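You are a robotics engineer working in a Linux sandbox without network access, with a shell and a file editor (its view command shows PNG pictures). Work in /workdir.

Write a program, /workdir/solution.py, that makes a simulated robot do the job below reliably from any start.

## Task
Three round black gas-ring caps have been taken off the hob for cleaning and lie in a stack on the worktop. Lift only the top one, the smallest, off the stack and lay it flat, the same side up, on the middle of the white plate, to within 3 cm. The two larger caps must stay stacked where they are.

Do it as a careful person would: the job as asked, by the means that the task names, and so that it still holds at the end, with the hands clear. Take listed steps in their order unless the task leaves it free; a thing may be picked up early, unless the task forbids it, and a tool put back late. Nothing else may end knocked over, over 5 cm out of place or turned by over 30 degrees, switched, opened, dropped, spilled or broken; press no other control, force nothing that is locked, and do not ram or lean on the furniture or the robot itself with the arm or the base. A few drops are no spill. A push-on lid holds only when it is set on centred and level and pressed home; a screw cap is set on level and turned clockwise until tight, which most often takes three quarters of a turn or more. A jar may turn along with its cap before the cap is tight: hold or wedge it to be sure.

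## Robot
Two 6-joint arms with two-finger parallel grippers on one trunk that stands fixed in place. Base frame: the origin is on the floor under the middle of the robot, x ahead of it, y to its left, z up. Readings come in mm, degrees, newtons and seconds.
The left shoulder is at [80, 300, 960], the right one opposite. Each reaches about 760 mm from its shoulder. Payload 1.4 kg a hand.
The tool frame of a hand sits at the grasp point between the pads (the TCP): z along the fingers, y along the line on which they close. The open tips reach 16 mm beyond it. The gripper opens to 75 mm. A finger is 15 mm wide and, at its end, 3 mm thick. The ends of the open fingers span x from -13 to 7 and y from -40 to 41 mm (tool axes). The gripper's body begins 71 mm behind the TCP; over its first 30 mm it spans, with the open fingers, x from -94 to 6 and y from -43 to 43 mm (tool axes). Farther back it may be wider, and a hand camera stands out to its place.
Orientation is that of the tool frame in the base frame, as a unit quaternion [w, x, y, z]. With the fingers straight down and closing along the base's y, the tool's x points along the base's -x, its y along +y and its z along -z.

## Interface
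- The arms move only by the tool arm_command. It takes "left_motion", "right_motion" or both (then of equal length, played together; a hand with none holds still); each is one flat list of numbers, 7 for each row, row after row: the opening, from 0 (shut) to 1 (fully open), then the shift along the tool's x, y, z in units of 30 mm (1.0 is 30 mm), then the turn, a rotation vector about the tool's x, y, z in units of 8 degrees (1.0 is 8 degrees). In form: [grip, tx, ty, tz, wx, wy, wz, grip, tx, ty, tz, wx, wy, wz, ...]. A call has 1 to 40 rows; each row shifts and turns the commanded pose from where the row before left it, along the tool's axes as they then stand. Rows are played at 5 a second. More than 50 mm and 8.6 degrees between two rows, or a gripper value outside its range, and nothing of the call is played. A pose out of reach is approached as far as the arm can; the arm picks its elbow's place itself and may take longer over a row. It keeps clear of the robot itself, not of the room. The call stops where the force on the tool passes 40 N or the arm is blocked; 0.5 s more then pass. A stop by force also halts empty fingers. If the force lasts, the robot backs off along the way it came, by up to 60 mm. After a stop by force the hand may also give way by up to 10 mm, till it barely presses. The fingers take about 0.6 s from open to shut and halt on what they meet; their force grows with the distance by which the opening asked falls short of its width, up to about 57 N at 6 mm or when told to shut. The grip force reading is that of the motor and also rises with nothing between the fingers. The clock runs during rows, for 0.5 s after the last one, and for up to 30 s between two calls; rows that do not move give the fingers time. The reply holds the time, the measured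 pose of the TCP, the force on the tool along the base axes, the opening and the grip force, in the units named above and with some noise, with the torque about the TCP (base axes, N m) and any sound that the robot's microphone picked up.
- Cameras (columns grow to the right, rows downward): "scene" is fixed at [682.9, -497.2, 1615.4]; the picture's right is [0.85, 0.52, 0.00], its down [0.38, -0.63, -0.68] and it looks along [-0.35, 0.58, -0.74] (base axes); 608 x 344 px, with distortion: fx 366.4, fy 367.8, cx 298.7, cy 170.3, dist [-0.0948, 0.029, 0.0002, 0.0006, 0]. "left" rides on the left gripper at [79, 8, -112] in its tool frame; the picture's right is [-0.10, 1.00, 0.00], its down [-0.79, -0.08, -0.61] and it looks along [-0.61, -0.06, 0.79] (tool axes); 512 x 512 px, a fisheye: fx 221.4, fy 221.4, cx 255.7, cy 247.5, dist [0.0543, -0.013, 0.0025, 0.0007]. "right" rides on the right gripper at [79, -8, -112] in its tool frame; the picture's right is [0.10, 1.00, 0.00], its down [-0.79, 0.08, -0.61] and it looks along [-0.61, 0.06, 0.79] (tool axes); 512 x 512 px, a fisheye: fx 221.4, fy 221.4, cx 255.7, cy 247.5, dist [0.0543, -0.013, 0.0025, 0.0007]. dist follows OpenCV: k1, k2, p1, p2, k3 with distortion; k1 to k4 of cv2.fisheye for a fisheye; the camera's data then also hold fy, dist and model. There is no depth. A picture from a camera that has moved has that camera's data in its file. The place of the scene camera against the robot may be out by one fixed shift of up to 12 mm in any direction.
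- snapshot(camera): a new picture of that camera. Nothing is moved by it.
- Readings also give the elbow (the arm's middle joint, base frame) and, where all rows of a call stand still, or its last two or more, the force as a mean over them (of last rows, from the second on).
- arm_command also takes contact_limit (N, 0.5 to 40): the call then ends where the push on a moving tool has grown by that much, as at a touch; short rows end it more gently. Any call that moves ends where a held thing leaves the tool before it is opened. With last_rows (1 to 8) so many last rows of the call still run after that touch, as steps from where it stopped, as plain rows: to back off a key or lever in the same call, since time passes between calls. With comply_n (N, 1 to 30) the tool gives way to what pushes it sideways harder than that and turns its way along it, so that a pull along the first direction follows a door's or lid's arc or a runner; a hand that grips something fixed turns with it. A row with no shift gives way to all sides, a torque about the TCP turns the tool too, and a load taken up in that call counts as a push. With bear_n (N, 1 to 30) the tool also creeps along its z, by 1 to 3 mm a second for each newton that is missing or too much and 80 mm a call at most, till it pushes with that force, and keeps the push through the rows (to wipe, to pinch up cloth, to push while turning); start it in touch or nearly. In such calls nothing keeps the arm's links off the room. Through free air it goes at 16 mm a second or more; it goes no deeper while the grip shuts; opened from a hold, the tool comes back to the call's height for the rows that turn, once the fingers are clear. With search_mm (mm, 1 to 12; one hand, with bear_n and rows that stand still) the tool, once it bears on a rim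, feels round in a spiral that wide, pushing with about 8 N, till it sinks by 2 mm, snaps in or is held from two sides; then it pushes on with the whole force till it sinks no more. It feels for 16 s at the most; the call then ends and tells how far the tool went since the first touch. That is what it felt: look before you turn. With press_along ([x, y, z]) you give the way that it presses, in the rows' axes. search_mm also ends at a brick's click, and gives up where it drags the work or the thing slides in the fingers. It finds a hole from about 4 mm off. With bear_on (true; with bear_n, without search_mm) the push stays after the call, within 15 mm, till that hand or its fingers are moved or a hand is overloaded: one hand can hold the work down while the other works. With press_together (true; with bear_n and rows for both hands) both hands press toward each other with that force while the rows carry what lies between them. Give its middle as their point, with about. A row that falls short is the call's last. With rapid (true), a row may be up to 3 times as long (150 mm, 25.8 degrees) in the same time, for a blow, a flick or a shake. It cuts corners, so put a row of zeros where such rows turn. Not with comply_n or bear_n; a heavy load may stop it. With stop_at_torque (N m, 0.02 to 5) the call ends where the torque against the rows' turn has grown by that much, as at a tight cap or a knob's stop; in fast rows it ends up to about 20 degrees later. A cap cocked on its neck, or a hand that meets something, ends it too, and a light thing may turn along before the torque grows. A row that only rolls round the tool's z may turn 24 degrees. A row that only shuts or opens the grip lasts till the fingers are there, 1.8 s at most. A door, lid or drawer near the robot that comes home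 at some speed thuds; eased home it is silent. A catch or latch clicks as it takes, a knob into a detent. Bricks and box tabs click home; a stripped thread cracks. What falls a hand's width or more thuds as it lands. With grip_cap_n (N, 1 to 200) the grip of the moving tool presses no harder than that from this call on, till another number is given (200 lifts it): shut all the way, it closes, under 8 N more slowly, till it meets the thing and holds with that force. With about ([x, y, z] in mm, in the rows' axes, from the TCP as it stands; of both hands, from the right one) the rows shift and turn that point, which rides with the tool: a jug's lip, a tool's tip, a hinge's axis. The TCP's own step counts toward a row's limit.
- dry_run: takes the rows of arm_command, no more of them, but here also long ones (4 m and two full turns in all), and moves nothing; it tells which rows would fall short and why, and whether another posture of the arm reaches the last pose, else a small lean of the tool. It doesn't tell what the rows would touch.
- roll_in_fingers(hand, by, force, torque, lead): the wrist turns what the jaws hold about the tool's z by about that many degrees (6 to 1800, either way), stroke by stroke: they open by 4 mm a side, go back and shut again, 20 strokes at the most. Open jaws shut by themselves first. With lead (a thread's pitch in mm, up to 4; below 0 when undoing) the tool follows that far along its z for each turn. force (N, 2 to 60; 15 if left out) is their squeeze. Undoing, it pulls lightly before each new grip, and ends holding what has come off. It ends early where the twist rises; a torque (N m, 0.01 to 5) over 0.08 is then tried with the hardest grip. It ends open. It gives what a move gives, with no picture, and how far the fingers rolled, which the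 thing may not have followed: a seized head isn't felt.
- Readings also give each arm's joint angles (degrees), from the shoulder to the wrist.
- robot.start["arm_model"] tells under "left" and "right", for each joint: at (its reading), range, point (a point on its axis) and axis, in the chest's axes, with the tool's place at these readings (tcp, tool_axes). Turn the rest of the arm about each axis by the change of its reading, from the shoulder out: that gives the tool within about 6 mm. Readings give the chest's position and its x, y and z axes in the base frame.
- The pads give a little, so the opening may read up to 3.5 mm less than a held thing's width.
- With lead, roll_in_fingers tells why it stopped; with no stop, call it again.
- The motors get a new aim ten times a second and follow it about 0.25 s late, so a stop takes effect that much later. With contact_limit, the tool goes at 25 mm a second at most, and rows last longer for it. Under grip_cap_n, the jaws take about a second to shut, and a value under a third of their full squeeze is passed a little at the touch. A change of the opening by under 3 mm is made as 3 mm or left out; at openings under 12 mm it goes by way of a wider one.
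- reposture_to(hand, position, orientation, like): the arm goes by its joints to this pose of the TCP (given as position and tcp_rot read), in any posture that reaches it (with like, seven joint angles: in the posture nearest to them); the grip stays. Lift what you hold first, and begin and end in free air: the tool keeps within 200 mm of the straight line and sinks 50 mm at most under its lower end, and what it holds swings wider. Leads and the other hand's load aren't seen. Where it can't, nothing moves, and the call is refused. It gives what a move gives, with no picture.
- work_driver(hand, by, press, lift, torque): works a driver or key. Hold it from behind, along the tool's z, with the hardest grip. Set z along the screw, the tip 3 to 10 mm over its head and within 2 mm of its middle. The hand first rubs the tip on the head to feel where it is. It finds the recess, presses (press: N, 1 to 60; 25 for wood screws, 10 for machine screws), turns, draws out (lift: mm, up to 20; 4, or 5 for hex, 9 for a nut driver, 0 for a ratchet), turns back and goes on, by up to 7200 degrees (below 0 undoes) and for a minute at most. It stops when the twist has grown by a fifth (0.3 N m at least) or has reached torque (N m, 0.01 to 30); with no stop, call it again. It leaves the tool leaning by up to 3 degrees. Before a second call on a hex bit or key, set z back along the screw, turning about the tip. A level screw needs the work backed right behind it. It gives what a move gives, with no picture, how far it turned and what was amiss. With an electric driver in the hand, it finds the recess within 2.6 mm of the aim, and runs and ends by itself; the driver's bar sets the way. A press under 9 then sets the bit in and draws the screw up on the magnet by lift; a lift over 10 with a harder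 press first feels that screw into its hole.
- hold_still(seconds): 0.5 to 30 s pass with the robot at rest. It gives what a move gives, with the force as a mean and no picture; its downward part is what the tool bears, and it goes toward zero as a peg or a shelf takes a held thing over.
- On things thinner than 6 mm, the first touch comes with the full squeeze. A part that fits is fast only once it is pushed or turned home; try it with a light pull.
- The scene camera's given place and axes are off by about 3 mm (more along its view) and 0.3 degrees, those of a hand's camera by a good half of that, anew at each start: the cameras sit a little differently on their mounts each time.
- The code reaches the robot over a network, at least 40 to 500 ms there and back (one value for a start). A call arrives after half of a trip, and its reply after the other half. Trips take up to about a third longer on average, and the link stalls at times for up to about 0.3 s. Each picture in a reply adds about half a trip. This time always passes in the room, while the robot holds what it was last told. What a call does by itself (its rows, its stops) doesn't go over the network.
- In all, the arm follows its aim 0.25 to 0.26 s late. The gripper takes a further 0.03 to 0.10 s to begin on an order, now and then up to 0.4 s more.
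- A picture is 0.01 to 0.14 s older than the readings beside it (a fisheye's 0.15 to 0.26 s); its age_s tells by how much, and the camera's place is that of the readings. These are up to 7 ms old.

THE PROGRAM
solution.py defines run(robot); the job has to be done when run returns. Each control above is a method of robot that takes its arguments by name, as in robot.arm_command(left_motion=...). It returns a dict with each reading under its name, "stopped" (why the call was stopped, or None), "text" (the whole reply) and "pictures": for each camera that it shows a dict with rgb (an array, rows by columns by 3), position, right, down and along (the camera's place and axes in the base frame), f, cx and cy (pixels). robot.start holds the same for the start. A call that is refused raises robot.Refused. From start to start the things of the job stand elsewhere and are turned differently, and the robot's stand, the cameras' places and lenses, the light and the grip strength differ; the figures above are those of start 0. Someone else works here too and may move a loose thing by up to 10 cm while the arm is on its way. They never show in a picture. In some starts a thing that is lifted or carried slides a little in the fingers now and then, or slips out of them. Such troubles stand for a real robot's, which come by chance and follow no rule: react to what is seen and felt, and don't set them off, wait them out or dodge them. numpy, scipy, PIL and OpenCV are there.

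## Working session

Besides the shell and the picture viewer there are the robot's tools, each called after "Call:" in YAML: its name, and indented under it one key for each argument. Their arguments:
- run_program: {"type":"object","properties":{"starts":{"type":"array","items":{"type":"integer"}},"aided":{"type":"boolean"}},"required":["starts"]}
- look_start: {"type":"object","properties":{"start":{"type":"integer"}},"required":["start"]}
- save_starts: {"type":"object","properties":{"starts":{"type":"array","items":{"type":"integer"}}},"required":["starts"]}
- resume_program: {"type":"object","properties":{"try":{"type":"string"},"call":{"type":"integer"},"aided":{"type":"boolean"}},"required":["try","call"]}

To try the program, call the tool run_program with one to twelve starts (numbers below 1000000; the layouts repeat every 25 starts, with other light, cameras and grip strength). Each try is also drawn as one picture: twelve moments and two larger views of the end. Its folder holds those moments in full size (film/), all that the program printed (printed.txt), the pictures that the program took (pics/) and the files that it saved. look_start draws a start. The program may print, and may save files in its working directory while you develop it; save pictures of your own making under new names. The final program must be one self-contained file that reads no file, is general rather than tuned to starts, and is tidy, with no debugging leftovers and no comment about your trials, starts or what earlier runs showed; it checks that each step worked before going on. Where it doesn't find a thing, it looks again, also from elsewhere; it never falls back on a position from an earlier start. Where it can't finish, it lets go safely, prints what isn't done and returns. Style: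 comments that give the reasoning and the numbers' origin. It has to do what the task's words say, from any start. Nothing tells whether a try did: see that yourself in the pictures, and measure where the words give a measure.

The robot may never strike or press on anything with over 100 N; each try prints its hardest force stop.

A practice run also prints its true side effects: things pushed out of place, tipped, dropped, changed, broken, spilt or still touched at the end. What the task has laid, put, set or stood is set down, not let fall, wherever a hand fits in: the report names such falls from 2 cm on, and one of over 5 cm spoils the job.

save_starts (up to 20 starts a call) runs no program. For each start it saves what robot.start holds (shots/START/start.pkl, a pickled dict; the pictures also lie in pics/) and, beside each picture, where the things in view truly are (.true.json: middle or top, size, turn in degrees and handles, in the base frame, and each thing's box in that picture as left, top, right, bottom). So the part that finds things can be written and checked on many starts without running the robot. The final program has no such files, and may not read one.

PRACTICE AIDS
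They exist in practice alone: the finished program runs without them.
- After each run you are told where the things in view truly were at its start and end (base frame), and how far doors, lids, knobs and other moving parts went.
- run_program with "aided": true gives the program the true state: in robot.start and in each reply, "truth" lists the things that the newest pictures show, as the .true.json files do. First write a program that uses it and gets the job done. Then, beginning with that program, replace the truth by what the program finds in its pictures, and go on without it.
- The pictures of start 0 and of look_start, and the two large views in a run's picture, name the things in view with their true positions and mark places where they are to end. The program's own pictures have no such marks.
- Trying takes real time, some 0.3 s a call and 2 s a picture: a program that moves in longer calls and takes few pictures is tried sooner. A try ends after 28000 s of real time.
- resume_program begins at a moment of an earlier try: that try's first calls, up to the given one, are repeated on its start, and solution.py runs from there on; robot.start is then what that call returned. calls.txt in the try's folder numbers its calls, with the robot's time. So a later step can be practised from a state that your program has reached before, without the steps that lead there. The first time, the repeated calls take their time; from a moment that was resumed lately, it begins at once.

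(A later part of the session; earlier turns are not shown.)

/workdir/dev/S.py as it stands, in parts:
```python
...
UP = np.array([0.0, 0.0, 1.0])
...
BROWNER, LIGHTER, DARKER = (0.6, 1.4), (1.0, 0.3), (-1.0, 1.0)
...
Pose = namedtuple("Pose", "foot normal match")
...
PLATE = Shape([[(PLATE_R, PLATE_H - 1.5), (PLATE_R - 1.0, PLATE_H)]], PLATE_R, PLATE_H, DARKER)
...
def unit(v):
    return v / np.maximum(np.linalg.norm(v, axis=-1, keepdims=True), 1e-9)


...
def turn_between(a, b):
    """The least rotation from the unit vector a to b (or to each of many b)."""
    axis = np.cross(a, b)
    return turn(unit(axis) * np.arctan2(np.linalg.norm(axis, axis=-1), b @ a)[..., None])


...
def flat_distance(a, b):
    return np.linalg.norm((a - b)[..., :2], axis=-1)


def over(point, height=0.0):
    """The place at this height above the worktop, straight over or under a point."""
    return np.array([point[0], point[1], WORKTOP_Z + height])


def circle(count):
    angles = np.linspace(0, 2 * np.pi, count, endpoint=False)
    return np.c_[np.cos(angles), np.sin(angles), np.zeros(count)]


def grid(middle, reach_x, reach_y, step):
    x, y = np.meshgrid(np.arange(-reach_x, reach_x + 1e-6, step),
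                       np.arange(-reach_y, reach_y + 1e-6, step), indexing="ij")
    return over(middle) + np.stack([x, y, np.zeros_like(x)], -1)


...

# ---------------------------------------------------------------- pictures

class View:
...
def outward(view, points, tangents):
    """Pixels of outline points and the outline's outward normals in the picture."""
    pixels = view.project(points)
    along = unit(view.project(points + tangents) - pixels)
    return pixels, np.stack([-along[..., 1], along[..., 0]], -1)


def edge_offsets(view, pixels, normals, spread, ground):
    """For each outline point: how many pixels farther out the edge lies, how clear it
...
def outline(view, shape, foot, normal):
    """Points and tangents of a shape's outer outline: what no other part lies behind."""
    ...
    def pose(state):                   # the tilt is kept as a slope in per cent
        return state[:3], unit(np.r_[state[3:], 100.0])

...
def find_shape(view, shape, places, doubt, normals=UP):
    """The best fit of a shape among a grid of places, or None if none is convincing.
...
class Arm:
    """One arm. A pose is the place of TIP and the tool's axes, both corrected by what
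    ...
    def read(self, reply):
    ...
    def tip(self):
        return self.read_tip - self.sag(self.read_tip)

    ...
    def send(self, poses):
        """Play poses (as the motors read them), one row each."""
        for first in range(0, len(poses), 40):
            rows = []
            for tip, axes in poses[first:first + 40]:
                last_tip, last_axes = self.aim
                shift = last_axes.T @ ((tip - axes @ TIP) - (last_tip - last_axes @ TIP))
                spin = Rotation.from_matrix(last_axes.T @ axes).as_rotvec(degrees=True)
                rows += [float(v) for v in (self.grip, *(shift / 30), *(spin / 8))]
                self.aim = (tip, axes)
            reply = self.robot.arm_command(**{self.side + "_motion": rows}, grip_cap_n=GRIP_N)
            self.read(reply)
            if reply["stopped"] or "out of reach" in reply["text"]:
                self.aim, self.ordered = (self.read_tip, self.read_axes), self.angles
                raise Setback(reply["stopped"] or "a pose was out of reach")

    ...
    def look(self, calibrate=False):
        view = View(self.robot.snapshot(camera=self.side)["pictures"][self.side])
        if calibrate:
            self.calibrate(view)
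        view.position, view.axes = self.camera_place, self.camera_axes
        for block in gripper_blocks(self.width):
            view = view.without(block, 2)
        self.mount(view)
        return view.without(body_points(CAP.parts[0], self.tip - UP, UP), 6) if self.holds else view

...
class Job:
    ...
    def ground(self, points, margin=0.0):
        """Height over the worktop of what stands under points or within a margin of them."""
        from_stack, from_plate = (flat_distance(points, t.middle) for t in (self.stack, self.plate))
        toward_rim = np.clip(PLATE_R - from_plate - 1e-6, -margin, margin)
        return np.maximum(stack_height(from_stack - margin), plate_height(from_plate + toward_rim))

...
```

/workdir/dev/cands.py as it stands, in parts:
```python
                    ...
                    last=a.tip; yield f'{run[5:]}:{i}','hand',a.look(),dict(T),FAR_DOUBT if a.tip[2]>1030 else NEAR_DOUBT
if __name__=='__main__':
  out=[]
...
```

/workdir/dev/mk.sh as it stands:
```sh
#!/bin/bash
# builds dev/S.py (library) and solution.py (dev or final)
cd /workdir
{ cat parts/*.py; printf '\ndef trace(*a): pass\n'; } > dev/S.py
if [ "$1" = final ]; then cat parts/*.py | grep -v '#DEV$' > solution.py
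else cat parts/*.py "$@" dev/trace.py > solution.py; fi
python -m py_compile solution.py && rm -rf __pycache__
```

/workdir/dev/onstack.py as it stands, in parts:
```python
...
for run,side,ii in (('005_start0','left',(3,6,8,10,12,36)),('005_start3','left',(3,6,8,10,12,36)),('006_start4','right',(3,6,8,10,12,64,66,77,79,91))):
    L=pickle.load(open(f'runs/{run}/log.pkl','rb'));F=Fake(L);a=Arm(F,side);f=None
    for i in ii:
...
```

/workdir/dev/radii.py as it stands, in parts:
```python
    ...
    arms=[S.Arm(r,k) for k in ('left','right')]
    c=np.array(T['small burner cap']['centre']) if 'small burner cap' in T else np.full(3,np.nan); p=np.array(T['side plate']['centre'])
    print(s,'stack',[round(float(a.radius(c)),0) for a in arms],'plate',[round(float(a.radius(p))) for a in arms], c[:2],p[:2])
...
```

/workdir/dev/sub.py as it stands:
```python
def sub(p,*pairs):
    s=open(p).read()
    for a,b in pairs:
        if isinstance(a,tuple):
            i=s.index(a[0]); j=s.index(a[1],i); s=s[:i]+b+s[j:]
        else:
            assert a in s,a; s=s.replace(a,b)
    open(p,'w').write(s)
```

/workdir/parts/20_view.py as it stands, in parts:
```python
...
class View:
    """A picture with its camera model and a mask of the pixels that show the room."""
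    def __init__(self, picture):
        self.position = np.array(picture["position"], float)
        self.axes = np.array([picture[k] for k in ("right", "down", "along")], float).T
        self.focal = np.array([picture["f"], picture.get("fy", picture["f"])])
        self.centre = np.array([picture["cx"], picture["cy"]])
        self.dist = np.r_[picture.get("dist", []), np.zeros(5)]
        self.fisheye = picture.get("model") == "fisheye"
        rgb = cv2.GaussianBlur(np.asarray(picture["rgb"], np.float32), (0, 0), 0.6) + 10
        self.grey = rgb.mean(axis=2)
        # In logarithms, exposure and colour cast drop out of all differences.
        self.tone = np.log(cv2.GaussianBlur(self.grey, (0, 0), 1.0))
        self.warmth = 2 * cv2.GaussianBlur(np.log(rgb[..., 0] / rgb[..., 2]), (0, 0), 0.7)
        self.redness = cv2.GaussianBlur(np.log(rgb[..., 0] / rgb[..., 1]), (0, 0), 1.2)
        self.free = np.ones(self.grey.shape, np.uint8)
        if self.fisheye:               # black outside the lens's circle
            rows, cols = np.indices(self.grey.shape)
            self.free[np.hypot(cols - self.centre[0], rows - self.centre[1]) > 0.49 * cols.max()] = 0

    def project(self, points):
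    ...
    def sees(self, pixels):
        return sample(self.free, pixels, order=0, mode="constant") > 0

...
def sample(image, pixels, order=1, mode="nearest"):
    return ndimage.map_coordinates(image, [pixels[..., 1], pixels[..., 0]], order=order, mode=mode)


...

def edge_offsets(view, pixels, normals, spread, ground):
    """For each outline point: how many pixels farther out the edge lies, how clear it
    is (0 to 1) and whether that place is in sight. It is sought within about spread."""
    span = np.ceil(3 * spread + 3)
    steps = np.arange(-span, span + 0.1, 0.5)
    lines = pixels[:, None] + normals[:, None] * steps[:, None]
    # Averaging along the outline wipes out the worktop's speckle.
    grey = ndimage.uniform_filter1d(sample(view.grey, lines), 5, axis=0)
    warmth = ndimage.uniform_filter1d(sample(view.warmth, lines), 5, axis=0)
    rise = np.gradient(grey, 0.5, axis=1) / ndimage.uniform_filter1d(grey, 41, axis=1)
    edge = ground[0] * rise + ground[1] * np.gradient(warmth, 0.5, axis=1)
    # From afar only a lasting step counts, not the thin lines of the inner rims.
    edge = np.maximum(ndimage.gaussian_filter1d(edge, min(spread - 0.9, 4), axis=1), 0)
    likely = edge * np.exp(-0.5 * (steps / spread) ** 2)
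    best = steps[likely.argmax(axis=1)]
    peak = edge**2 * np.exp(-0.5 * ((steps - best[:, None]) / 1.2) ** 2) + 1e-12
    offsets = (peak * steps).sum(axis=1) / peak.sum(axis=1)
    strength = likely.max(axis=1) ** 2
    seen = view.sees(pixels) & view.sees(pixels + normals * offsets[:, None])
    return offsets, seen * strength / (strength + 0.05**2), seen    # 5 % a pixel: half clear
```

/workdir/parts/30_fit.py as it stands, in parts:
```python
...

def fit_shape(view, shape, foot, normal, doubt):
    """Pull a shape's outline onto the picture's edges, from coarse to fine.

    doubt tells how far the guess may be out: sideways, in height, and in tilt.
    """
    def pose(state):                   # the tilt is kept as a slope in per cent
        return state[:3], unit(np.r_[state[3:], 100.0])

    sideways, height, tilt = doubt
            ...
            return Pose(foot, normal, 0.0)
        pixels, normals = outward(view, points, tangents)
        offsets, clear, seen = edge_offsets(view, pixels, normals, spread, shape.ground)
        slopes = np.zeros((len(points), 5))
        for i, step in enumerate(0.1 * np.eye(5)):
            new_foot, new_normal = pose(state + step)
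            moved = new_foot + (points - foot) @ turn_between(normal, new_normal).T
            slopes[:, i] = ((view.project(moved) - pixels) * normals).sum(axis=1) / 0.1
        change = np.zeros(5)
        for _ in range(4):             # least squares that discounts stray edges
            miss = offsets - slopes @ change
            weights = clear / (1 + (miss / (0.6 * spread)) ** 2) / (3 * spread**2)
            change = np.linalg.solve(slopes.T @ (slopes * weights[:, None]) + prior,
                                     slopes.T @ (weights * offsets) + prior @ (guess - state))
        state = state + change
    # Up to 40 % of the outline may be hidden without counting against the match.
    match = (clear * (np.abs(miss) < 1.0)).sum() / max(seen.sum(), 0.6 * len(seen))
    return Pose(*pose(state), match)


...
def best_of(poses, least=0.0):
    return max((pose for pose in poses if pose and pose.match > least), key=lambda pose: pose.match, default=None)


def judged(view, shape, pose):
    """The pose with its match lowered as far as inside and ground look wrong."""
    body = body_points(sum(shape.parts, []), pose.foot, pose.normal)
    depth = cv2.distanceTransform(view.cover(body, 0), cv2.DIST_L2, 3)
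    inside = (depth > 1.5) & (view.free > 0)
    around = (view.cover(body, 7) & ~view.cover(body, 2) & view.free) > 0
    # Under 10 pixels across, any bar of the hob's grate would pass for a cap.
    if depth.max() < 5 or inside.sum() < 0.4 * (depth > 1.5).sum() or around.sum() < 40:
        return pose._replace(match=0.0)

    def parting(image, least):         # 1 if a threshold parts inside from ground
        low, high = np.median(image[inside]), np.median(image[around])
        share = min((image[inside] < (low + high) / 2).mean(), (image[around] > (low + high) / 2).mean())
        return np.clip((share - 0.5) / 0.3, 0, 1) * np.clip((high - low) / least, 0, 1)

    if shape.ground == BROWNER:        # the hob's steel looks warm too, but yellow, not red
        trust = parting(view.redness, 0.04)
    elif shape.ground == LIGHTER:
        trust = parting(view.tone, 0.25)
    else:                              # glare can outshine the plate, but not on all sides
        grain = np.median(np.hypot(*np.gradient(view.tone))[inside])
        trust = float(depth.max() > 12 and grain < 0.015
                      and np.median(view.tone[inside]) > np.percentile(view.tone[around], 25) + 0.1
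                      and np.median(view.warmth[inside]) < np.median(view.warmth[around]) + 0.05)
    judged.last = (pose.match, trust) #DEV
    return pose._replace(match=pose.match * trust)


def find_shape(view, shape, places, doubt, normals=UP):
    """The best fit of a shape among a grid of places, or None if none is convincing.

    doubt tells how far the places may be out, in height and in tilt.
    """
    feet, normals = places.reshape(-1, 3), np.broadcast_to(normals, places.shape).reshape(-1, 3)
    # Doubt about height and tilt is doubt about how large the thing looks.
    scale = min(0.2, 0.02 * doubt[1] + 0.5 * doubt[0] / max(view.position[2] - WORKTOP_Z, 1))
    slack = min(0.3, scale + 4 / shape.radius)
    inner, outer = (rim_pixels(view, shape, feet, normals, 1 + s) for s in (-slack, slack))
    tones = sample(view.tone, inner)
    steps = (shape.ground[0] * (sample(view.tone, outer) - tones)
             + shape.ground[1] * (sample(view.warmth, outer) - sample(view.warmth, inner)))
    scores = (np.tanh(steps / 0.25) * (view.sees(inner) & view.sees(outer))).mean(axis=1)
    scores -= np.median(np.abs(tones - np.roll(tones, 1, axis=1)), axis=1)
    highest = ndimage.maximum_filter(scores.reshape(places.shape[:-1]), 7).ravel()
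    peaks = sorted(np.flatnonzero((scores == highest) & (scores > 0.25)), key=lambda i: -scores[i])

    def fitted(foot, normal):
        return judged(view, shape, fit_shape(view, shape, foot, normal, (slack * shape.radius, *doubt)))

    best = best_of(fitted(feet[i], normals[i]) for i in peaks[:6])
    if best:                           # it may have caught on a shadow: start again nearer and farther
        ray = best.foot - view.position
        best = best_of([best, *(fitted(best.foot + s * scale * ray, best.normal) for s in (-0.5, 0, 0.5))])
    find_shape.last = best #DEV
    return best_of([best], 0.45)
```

View /workdir/dev/v.png

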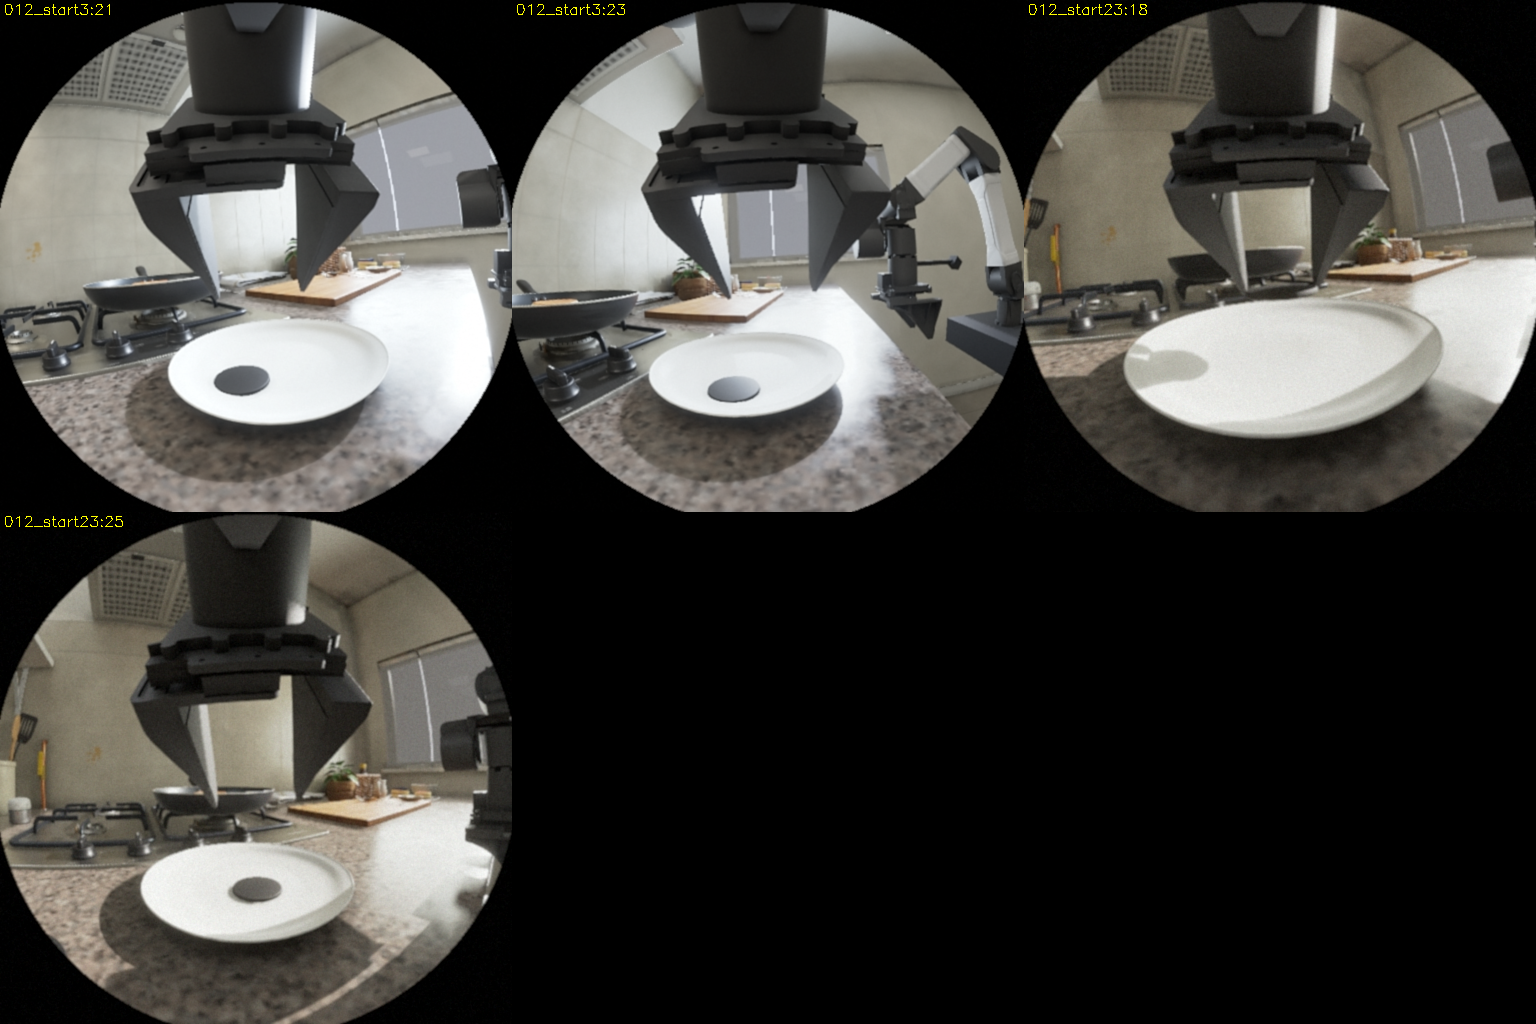

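```bash
cd /workdir && cat > dev/pl.py <<'E'
import pickle,sys,numpy as np,cv2
sys.path.insert(0,'dev'); import S
np.set_printoptions(suppress=True, precision=2, linewidth=200)
class R: pass
def views(run):
    """hand views with the read pose only (no levelling), and the truth"""
    L=pickle.load(open(f'runs/{run}/log.pkl','rb'))
    r=R(); r.start=L[0]['r']; arms={k:S.Arm(r,k) for k in('left','right')}; T={}
    for i,l in enumerate(L):
        for t in l['r'].get('truth',[]): T[t['name']]=t
        if l['name']=='arm_command':
            for k in arms:
                if k+'_motion' in l['kw']: arms[k].read(l['r']); arms[k].grip=l['kw'][k+'_motion'][-7]
        elif l['name']=='snapshot' and l['kw']['camera']!='scene':
            a=arms[l['kw']['camera']]; r.snapshot=lambda camera:l['r']
            yield i,a,a.look(calibrate=a.tip[2]>950 and not a.holds),dict(T),l['r']['pictures'][a.side]['rgb']
def draw(rgb,view,shape,pose,z=3):
    im=cv2.resize(rgb[...,::-1],None,fx=z,fy=z,interpolation=cv2.INTER_CUBIC)
    pts,tan=S.outline(view,shape,pose.foot,pose.normal); px,n=S.outward(view,pts,tan)
    off,clear,seen=S.edge_offsets(view,px,n,1,shape.ground)
    for p,c,o,s in zip(px,clear,off,seen):
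        cv2.circle(im,tuple(((p+.5)*z-.5).round().astype(int).tolist()),1,(255,0,0) if not s else (0,255,0) if c>.5 and abs(o)<1 else (0,0,255),-1)
    lo=np.maximum((px.min(0)-15)*z,0).astype(int); hi=((px.max(0)+15)*z).astype(int)
    return im[lo[1]:hi[1],lo[0]:hi[0]][::-1,::-1]
if __name__=='__main__':
    ims=[]
    for a in sys.argv[1:]:
        run,ii=a.split(':'); ii=list(map(int,ii.split(',')))
        for i,arm,v,T,rgb in views(run):
            if i in ii:
                p=S.find_shape(v,S.PLATE,S.grid(T['side plate']['centre'],100,100,5),S.NEAR_DOUBT) or S.find_shape.last
                print(run,i,p.foot,np.degrees(p.normal[:2]),p.match); ims.append(draw(rgb,v,S.PLATE,p))
    W=max(i.shape[1] for i in ims)
    cv2.imwrite('dev/v.png',np.vstack([np.pad(i,((0,0),(0,W-i.shape[1]),(0,0))) for i in ims]))
E
python dev/pl.py 012_start3:23 012_start23:18,25 012_start16:18
```

```text
012_start3 23 [600.48 -75.31 915.87] [-8.69  0.79] 0.5776037558127325
012_start23 18 [632.16 -30.83 908.42] [-3.33  2.5 ] 0.6649801308421397
012_start23 25 [644.58 -27.07 905.02] [-4.57 -2.42] 0.9016382170978449
012_start16 18 [ 538.93 -115.15  903.88] [3.85 3.43] 0.5119165776094615
```

View /workdir/dev/v.png

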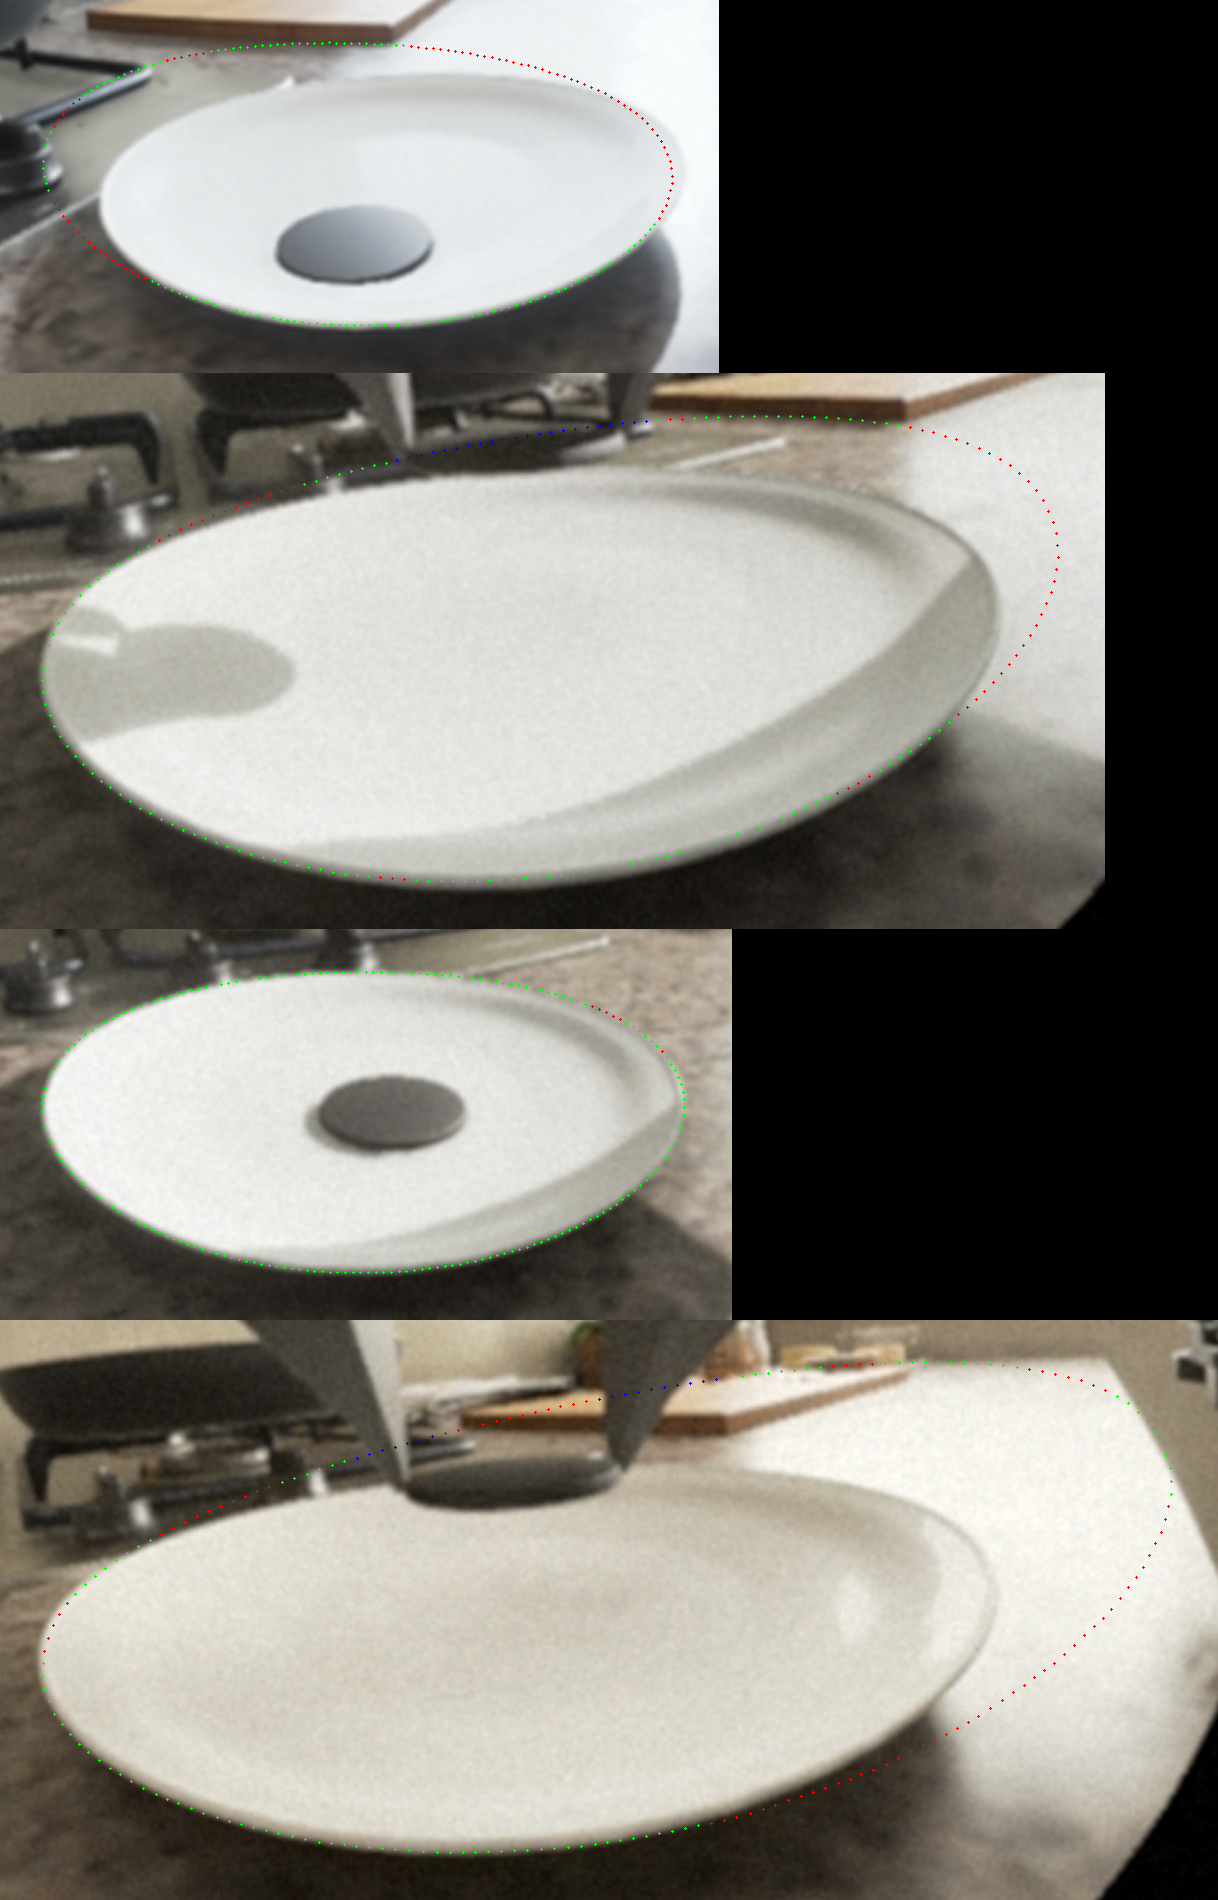

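```bash
cd /workdir && cp -r parts parts_v1 && cp dev/S.py dev/S_v1.py && nproc && cat dev/bench.py | head -70
```

```text
2
import sys; sys.path.insert(0,'dev')
from cands import *
np.set_printoptions(suppress=True,linewidth=200,precision=2,legacy='1.25')
R={}
for name,kind,v,T,doubt in views():
    for sn,shapes,tn,step in (('stack',(THREE_CAPS,TWO_CAPS),'large burner cap',5),('cap',(CAP,),'small burner cap',4),('plate',(PLATE,),'side plate',5)):
        vv=without_stack(v,over(st.foot)) if sn=='cap' and st else v
        p=best_of(find_shape(vv,sh,grid([550,0],170 if sn!='cap' else 240,560,step),doubt) for sh in shapes)
        if sn=='stack': st=p
        if sn=='cap' and p and flat_distance(p.foot,T['large burner cap'])<50: continue
        k='none' if p is None else 'true' if flat_distance(p.foot,T[tn])<50 else 'false'
        R.setdefault((sn,kind,k),[]).append((round(float(p.match),2) if p else 0,name.replace('_start','_')))
for k in sorted(R):
    x=sorted(R[k],reverse=k[2]=='false'); print(*k,len(x),*['%s=%s'%(n,m) for m,n in x[:7] if k[2]!='none' or k[0]!='cap'])
```

```bash
cd /workdir && python - <<'E'
import sys; sys.path.insert(0,'dev')
from sub import sub
sub('parts/20_view.py',
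("        self.grey = rgb.mean(axis=2)\n","        self.grey = rgb.mean(axis=2)\n        self.white = np.percentile(self.grey, 98)\n"),
(("def edge_offsets(", "    likely = "), '''def edge_profiles(view, pixels, normals, span, ground):
    """Steps along each normal, and how steeply the picture turns to ground there."""
    steps = np.arange(-span, span + 0.1, 0.5)
    lines = pixels[:, None] + normals[:, None] * steps[:, None]
    # Averaging along the outline wipes out the worktop's speckle.
    grey = ndimage.uniform_filter1d(sample(view.grey, lines), 5, axis=0)
    warmth = ndimage.uniform_filter1d(sample(view.warmth, lines), 5, axis=0)
    rise = np.gradient(grey, 0.5, axis=1) / ndimage.uniform_filter1d(grey, 41, axis=1)
    edge = ground[0] * rise + ground[1] * np.gradient(warmth, 0.5, axis=1)
    if ground == DARKER:               # but glare is brighter than the plate, if only a little
        edge = np.where(grey > 0.75 * view.white, np.maximum(edge, 2 * rise), edge)
    return steps, edge * view.sees(lines)


def clarity(edge):
    return edge**2 / (edge**2 + 0.05**2)           # 5 % a pixel is half clear


def edge_offsets(view, pixels, normals, spread, ground):
    """For each outline point: how many pixels farther out the edge lies, how clear it
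    is (0 to 1) and whether that place is in sight. It is sought within about spread."""
    steps, edge = edge_profiles(view, pixels, normals, np.ceil(3 * spread + 3), ground)
    # From afar only a lasting step counts, not the thin lines of the inner rims.
    edge = np.maximum(ndimage.gaussian_filter1d(edge, min(spread - 0.9, 4), axis=1), 0)
'''),
("    strength = likely.max(axis=1) ** 2\n",""),
(("    return offsets, seen * strength", "\n\n\n"), "    return offsets, seen * clarity(likely.max(axis=1)), seen"),
("    return steps, edge * view.sees(lines)\n","    return steps, edge\n"),
)
sub('parts/30_fit.py',
(("def fit_shape(", "        change = np.zeros(5)"), '''def state_of(foot, normal):
    """A pose as five numbers, with the tilt as slopes in per cent."""
    return np.r_[foot, 100 * normal[:2] / normal[2]]


def pose_of(state):
    return state[:3], unit(np.r_[state[3:], 100.0])


def firmness(height, tilt):
    """Weights that hold a state to its guess, from the doubt in height and tilt."""
    return np.diag(1 / np.array([50, 50, height, 1.75 * tilt, 1.75 * tilt]) ** 2)


def traced(view, shape, state):
    """The outline's pixels and normals, and how far it moves along those with each
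    of the state's numbers."""
    foot, normal = pose_of(state)
    points, tangents = outline(view, shape, foot, normal)
    pixels, normals = outward(view, points, tangents)
    slopes = []
    for new_foot, new_normal in map(pose_of, state + 0.1 * np.eye(5)):
        moved = new_foot + (points - foot) @ turn_between(normal, new_normal).T
        slopes.append(((view.project(moved) - pixels) * normals).sum(axis=1) / 0.1)
    return pixels, normals, np.array(slopes).T


def fit_shape(view, shape, foot, normal, doubt):
    """Pull a shape's outline onto the picture's edges, from coarse to fine.

    doubt tells how far the guess may be out: sideways, in height, and in tilt.
    """
    state = guess = state_of(foot, normal)
    prior = firmness(*doubt[1:])
    widest = np.clip(0.6 * doubt[0] * view.focal[0] / np.linalg.norm(foot - view.position), 1.5, 14)
    for spread in [*np.geomspace(widest, 1, int(3 + 3 * np.log(widest))), 1]:
        pixels, normals, slopes = traced(view, shape, state)
        if len(pixels) < 20:
            return Pose(foot, normal, 0.0)
        offsets, clear, seen = edge_offsets(view, pixels, normals, spread, shape.ground)
'''),
("    return Pose(*pose(state), match)\n", '''    return Pose(*pose_of(state), match)


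def consensus(view, shape, pose, doubt):
    """A fit may catch on stronger edges nearby. Lay outlines through many sets of edge
    points round it, and go on from the one that most edges bear out."""
    state, level = state_of(pose.foot, pose.normal), state_of(over(pose.foot), UP)
    prior, dice = firmness(*doubt), np.random.default_rng(0)
    for span in (40, 20, 10):
        pixels, normals, slopes = traced(view, shape, state)
        steps, edge = edge_profiles(view, pixels, normals, span, shape.ground)
        peaks = clarity(np.maximum(edge, 0)) * (edge == ndimage.maximum_filter1d(edge, 7, axis=1))
        peaks *= view.sees(pixels[:, None] + normals[:, None] * steps[:, None])
        rows = ((np.arange(5) + dice.random((3000, 1)) + 0.6 * dice.random((3000, 5))) / 5 * len(pixels)).astype(int) % len(pixels)
        odds = np.cumsum(peaks + 1e-6, axis=1)
        picks = (odds[rows] < odds[rows, -1:] * dice.random((3000, 5, 1))).sum(axis=2)
        across = np.swapaxes(slopes[rows], 1, 2)
        changes = np.linalg.solve(across @ slopes[rows] + prior,
                                  across @ steps[picks][..., None] + prior @ (level - state)[:, None])[..., 0]
        columns = np.clip(np.round(2 * (changes @ slopes.T + span)).astype(int), 0, len(steps) - 1)
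        support = ndimage.maximum_filter1d(peaks, 7, axis=1)[np.arange(len(pixels)), columns].mean(axis=1)
        state = state + changes[(support - 0.01 * (state + changes - level) ** 2 @ np.diag(prior)).argmax()]
    return fit_shape(view, shape, *pose_of(state), (0, *doubt))
'''),
("    find_shape.last = best #DEV\n", "    if best and shape is PLATE and best.match < 0.9:\n        best = best_of([best, judged(view, shape, consensus(view, shape, best, doubt))])\n    find_shape.last = best #DEV\n"),
)
E
dev/mk.sh; cat > dev/plb.py <<'E'
import sys,glob,os,time; sys.path.insert(0,'dev')
from pl import *
import S_v1 as O
rows=[]
for run in sorted(os.path.basename(p) for a in sys.argv[1:] for p in glob.glob(f'runs/{a}*')):
    if not os.path.exists(f'runs/{run}/log.pkl'): continue
    try:
      for i,arm,v,T,rgb in views(run):
        if 'side plate' not in T: continue
        c=np.array(T['side plate']['centre'])
        if S.flat_distance(arm.tip,c)>130: continue
        t=time.time(); n=S.find_shape(v,S.PLATE,S.grid(c,140,140,5),S.NEAR_DOUBT) or S.find_shape.last; t=time.time()-t
        o=O.find_shape(v,O.PLATE,S.grid(c,140,140,5),S.NEAR_DOUBT) or O.find_shape.last
        f=lambda p:'none' if p is None else '%s %s %.2f'%(np.round(p.foot-S.over(c)),np.round(np.degrees(p.normal[:2]),1),p.match)
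        print(run,i,'h',round(v.position[2]-900),'old',f(o),'new',f(n),'%.1fs'%t)
E
python dev/plb.py 008 009 010 012
```

```text
  File "/workdir/dev/plb.py", line 15
    print(run,i,'h',round(v.position[2]-900),'old',f(o),'new',f(n),'%.1fs'%t)
SyntaxError: expected 'except' or 'finally' block
```

```bash
cd /workdir && sed -i 's/    try:/    if 1:/' dev/plb.py && python dev/plb.py 008 009 010 012 | sed -E 's/_start/_/; s/\.( |\])/\1/g; s/  +/ /g; s/\[ /[/g; s/ \]/]/g'
```

```text
008_4 14 h 216 old [11 -3 15] [-1.5 2.6] 0.94 new [11 -3 15] [-1.5 2.6] 0.94 0.2s
008_4 31 h 119 old [2 -6 1] [-1.5 1] 0.87 new [2 -6 2] [-1.3 1.8] 0.92 0.2s
008_4 33 h 99 old [2 -4 2] [-1.1 1.2] 0.83 new [2 -4 3] [-1.2 1.8] 0.89 0.3s
008_4 38 h 174 old [3 -2 7] [-0.9 1.9] 0.94 new [3 -2 7] [-1 1.9] 0.94 0.2s
009_0 128 h 94 old [5 9 -12] [2.4 -2.3] 0.82 new [-12 -131 -1] [-4.7 -1.6] 0.44 0.3s
009_0 130 h 65 old [-1 -182 -8] [-5.9 2.1] 0.43 new [-1 -183 -8] [-6.1 2.2] 0.43 0.3s
009_0 135 h 136 old [4 12 -14] [2.2 -2.7] 0.81 new [4 12 -13] [2.4 -2.4] 0.91 0.3s
009_0 139 h 173 old [0 -5 -0] [1.3 1.4] 0.95 new [0 -5 -0] [1.3 1.4] 0.95 0.2s
009_3 24 h 67 old [2 -11 0] [-2.3 1.2] 0.70 new [2 -11 -0] [-2.3 1] 0.90 0.3s
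009_3 26 h 40 old [57 -15 1] [0.4 3.1] 0.55 new [59 -14 1] [0.4 3.2] 0.53 0.2s
009_3 31 h 118 old [3 -10 4] [-2.3 1] 0.80 new [3 -10 3] [-2.4 1] 0.87 0.3s
009_3 35 h 142 old [-0 1 -4] [1.4 -1.5] 0.98 new [-0 1 -5] [1.4 -1.5] 0.98 0.2s
009_3 38 h 78 old [0 2 -7] [1.3 -1.6] 0.98 new [0 2 -7] [1.3 -1.7] 0.98 0.2s
009_3 40 h 57 old [1 0 -7] [1.3 -1.7] 0.97 new [1 1 -7] [1.3 -1.7] 0.97 0.2s
009_3 42 h 51 old [2 -1 -7] [1.3 -1.8] 0.97 new [2 -0 -7] [1.2 -1.9] 0.97 0.2s
009_3 48 h 55 old [1 0 -7] [1.3 -1.7] 0.97 new [1 0 -7] [1.2 -1.8] 0.97 0.2s
009_3 55 h 129 old [0 0 -5] [1.3 -1.6] 0.98 new [0 0 -5] [1.3 -1.6] 0.98 0.2s
009_5 79 h 67 old [3 -0 10] [-4.2 3.4] 0.97 new [4 -0 10] [-4.3 3.4] 0.97 0.2s
009_5 81 h 47 old [2 2 9] [-4.3 3.4] 0.95 new [2 2 9] [-4.4 3.3] 0.95 0.2s
009_5 86 h 124 old [6 -2 14] [-4 3.2] 0.98 new [6 -2 14] [-4 3.2] 0.98 0.2s
010_0 36 h 100 old [4 8 -11] [2.6 -2.3] 0.84 new [-73 -102 36] [1.9 1.9] 0.46 0.3s
010_0 42 h 139 old [4 11 -14] [2.3 -2.7] 0.81 new [4 11 -13] [2.5 -2.5] 0.91 0.3s
010_19 26 h 121 old [5 -2 -1] [-0.8 1.3] 0.98 new [5 -2 -1] [-0.9 1.3] 0.98 0.2s
010_19 33 h 173 old [4 -1 2] [-0.6 1.3] 0.99 new [4 -1 2] [-0.7 1.3] 0.99 0.2s
010_23 21 h 65 old [16 -5 -1] [-4.9 -5.1] 0.68 new [8 -8 6] [-4.8 -1.8] 0.86 0.3s
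010_5 45 h 89 old [5 -0 7] [-4 2.9] 0.97 new [5 -0 7] [-4.1 2.8] 0.97 0.2s
010_5 51 h 145 old [7 -1 12] [-3.7 2.8] 0.98 new [7 -1 12] [-3.8 2.8] 0.98 0.2s
012_16 18 h 51 old [-17 1 4] [3.9 3.4] 0.51 new [1 0 3] [-2.8 5.4] 0.66 0.4s
012_16 24 h 103 old [-8 7 4] [1 4.6] 0.60 new [8 8 -17] [0 -3.3] 0.92 0.3s
012_18 46 h 77 old [3 -0 6] [-2.1 0.2] 0.97 new [3 -0 6] [-2.1 0.1] 0.97 0.3s
012_18 53 h 134 old [4 2 10] [-1.8 -0.2] 0.97 new [4 2 9] [-1.8 -0.2] 0.97 0.2s
012_23 18 h 58 old [-5 -8 8] [-3.3 2.5] 0.66 new [4 -5 -1] [-4.3 -2.3] 0.85 0.3s
012_23 25 h 106 old [8 -4 5] [-4.6 -2.4] 0.90 new [8 -4 5] [-4.6 -2.4] 0.90 0.2s
012_3 21 h 103 old [3 -10 5] [-2.3 1.1] 0.77 new [3 -10 5] [-2.4 1.1] 0.87 0.3s
012_3 23 h 109 old [11 8 16] [-8.7 0.8] 0.58 new [6 -7 1] [-2.6 0] 0.84 0.3s
```

```bash
cd /workdir && cat > dev/x.py <<'E'
import sys; sys.path.insert(0,'dev')
from pl import *
ims=[]
for run,k in (('010_start0',36),('009_start3',26),('012_start16',18)):
    for i,arm,v,T,rgb in views(run):
        if i==k:
            c=S.over(T['side plate']['centre'])
            log=[]
            J=S.judged
            def jj(view,shape,pose):
                p=J(view,shape,pose); log.append((pose,p.match)); return p
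            S.judged=jj
            p=S.find_shape(v,S.PLATE,S.grid(c,140,140,5),S.NEAR_DOUBT); S.judged=J
            for q,m in log: print(run,np.round(q.foot-c),np.round(np.degrees(q.normal[:2]),1),round(q.match,2),round(m,2))
            ims.append(draw(rgb,v,S.PLATE,log[0][0] if k==36 else log[-1][0],2))
W=max(i.shape[1] for i in ims)
cv2.imwrite('dev/v.png',np.vstack([np.pad(i,((0,0),(0,W-i.shape[1]),(0,0))) for i in ims]))
E
python dev/x.py
```

```text
010_start0 [ 7. -4. -4.] [-0.4 -1.4] 0.13 0.13
010_start0 [ -1. -62.   8.] [-1.1  1.7] 0.15 0.15
010_start0 [14. 50. -2.] [ 2.  -1.3] 0.21 0.21
010_start0 [-16. -85.   3.] [-1.5  3.7] 0.27 0.27
010_start0 [  -8. -126.    1.] [-2.1 -2.2] 0.39 0.39
010_start0 [  -9. -126.    1.] [-2.1 -2.5] 0.42 0.42
010_start0 [  -8. -119.    5.] [-3.  -3.2] 0.41 0.41
010_start0 [  -9. -126.    2.] [-2.6 -2.7] 0.42 0.42
010_start0 [  -9. -127.    1.] [-2.5 -2.7] 0.42 0.42
010_start0 [ -73. -102.   36.] [1.9 1.9] 0.46 0.46
009_start3 [102. -66.   4.] [ 4.6 -0.1] 0.66 0.0
009_start3 [ 59. -14.   1.] [0.4 3.2] 0.53 0.53
009_start3 [ 60. -14.   1.] [0.5 3.4] 0.53 0.53
009_start3 [ 61. -14.   1.] [0.5 3.4] 0.52 0.52
009_start3 [ 61. -14.   1.] [0.5 3.4] 0.52 0.52
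009_start3 [33. 38. 14.] [-0.1 -2.8] 0.38 0.0
012_start16 [ -46. -111.    0.] [-0.6 -0.9] 0.42 0.42
012_start16 [ -58. -123.   -2.] [-2.  -0.2] 0.44 0.44
012_start16 [-124.  -92.    3.] [ 3.  -0.6] 0.45 0.45
012_start16 [-136.  -72.    6.] [ 2.1 -0.9] 0.38 0.38
012_start16 [-70.  22.   8.] [0.6 2.9] 0.17 0.17
012_start16 [-17.   1.   4.] [3.9 3.4] 0.51 0.51
012_start16 [-24.   2.   5.] [5.4 2.1] 0.46 0.46
012_start16 [-17.   1.   4.] [3.9 3.5] 0.51 0.51
012_start16 [-17.   1.   4.] [3.9 3.5] 0.51 0.51
012_start16 [1. 0. 3.] [-2.8  5.4] 0.66 0.66
```

View /workdir/dev/v.png

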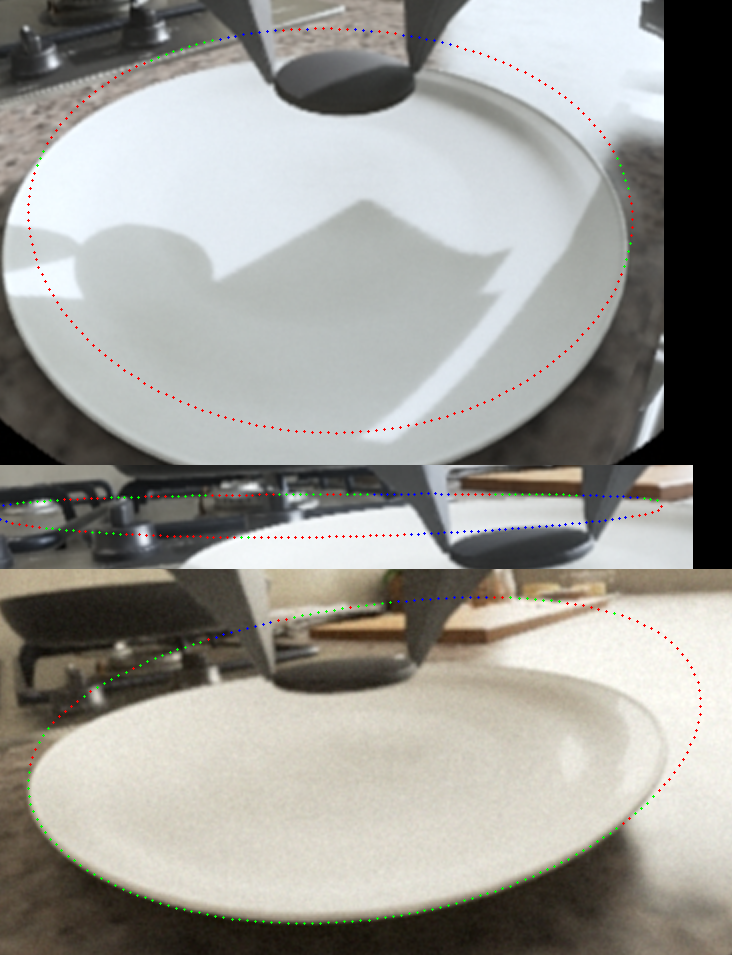

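```bash
cd /workdir && python - <<'E'
import sys; sys.path.insert(0,'dev')
from sub import sub
sub('parts/20_view.py',
("        self.white = np.percentile(self.grey, 98)\n",""),
("def edge_profiles(", '''def like_plate(view, pixels, known):
    """Whether pixels are about as white as known ones of the plate, shadows allowed."""
    tone, redness = (sample(image, pixels) - np.median(sample(image, known)) for image in (view.tone, view.redness))
    return (tone > -0.5) & (redness < 0.04)


def edge_profiles('''),
(("    if ground == DARKER: ", "    return steps, edge"), '''    if ground == DARKER:
        # Glare may be brighter than the plate, and no edge beyond other things is its rim.
        white = like_plate(view, lines, (pixels + pixels.mean(axis=0)) / 2)
        passed = np.cumsum(~white & view.sees(lines), axis=1) / 2
        edge = np.maximum(edge, GLARE * rise * white) * np.clip(2 - passed / 3, 0, 1)
'''),
("def edge_profiles(", "GLARE = 1.5\n\n\ndef edge_profiles("),
)
sub('parts/30_fit.py',
("    judged.last =", '''        pixels = np.argwhere(inside)[:, ::-1]
        trust *= np.clip((like_plate(view, pixels[depth[inside] < 0.3 * depth.max() + 2], pixels).mean() - 0.6) / 0.3, 0, 1)
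    judged.last ='''),
("    if best and shape is PLATE and best.match < 0.9:","    if CONS and best and shape is PLATE and best.match < 0.9:"),
("def consensus(", "CONS = True\n\n\ndef consensus("),
)
E
dev/mk.sh; cat > dev/plc.py <<'E'
# cache of plate views
import sys,glob,os; sys.path.insert(0,'dev')
from pl import *
out=[]
for run in sorted(os.path.basename(p) for a in sys.argv[1:] for p in glob.glob(f'runs/{a}*')):
    if not os.path.exists(f'runs/{run}/log.pkl'): continue
    for i,arm,v,T,rgb in views(run):
        if 'side plate' not in T: continue
        c=np.array(T['side plate']['centre'])
        if S.flat_distance(arm.tip,c)>130: continue
        best=S.best_of(S.find_shape(v,S.PLATE,S.grid(c,30,30,5)+dz*S.UP,S.NEAR_DOUBT) for dz in(-16,-8,0,8,16))
        print(run,i,round(v.position[2]-900),best and (np.round(best.foot-S.over(c)),np.round(np.degrees(best.normal[:2]),1),round(best.match,2))) if not best or best.match<0.8 else 0
        if best: out.append((f'{run}:{i}',v.__dict__,arm.tip,tuple(best)))
pickle.dump(out,open('dev/plates.pkl','wb')); print(len(out))
E
cat > dev/plb.py <<'E'
import sys,time; sys.path.insert(0,'dev')
from pl import *
import copy
V=pickle.load(open('dev/plates.pkl','rb'))
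def bench(tag,layers):
    rng=np.random.default_rng(1); bad=[]; good=[]; t=time.time()
    for name,d,tip,best in V:
        v0=S.View.__new__(S.View); v0.__dict__=d; best=S.Pose(*best)
        for k in range(3):
            n=S.unit(np.r_[np.radians(rng.normal(0,2.2,2)),1]); R=S.turn_between(best.normal,n)
            foot=S.over(best.foot,rng.normal(0,9))
            v=copy.copy(v0); v.position=foot+R@(v0.position-best.foot); v.axes=R@v0.axes
            p=S.find_shape(v,S.PLATE,S.grid(foot+rng.normal(0,10,3),140,140,5)[:,:,None]+np.outer(layers,S.UP),S.NEAR_DOUBT)
            if p is None: bad.append(name+' none')
            elif np.linalg.norm(p.foot-foot)>3 or np.degrees(np.linalg.norm(p.normal-n))>1.2: bad.append(name+' %.0fmm %.1fdeg m%.2f'%(np.linalg.norm(p.foot-foot),np.degrees(np.linalg.norm(p.normal-n)),p.match))
            else: good.append(p.match)
    print(tag,len(bad),'bad of',3*len(V),'good',np.percentile(good,[0,5,25,50]),'%.0fs'%(time.time()-t),'; '.join(bad).replace('_start','_'))
for a in sys.argv[1:]:
    layers=[0]; exec(a); bench(a,layers)
E
python dev/plc.py 008 009 010 012; python dev/plb.py "S.CONS=0" "S.CONS=1" & python dev/plb.py "S.CONS=0;layers=[-14,-7,0,7,14]" "S.CONS=1;layers=[-14,-7,0,7,14]"; wait
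```

```text
35
S.CONS=0 9 bad of 105 good [0.81 0.86 0.9  0.95] 39s 009_0:130 none; 009_3:24 none; 009_3:26 57mm 3.4deg m0.56; 009_3:48 none; 009_3:48 40mm 3.3deg m0.46; 009_5:81 36mm 2.3deg m0.56; 009_5:81 none; 012_16:18 none; 012_16:18 none
S.CONS=1 8 bad of 105 good [0.81 0.86 0.9  0.95] 40s 009_0:130 none; 009_3:24 none; 009_3:26 57mm 3.4deg m0.56; 009_3:48 none; 009_3:48 40mm 3.3deg m0.46; 009_5:81 36mm 2.3deg m0.56; 009_5:81 none; 012_16:18 none
S.CONS=0;layers=[-14,-7,0,7,14] 2 bad of 105 good [0.81 0.86 0.9  0.95] 52s 009_3:26 86mm 4.2deg m0.60; 009_5:81 106mm 4.1deg m0.53
S.CONS=1;layers=[-14,-7,0,7,14] 2 bad of 105 good [0.81 0.86 0.9  0.95] 57s 009_3:26 86mm 4.2deg m0.60; 009_5:81 53mm 2.9deg m0.58
```

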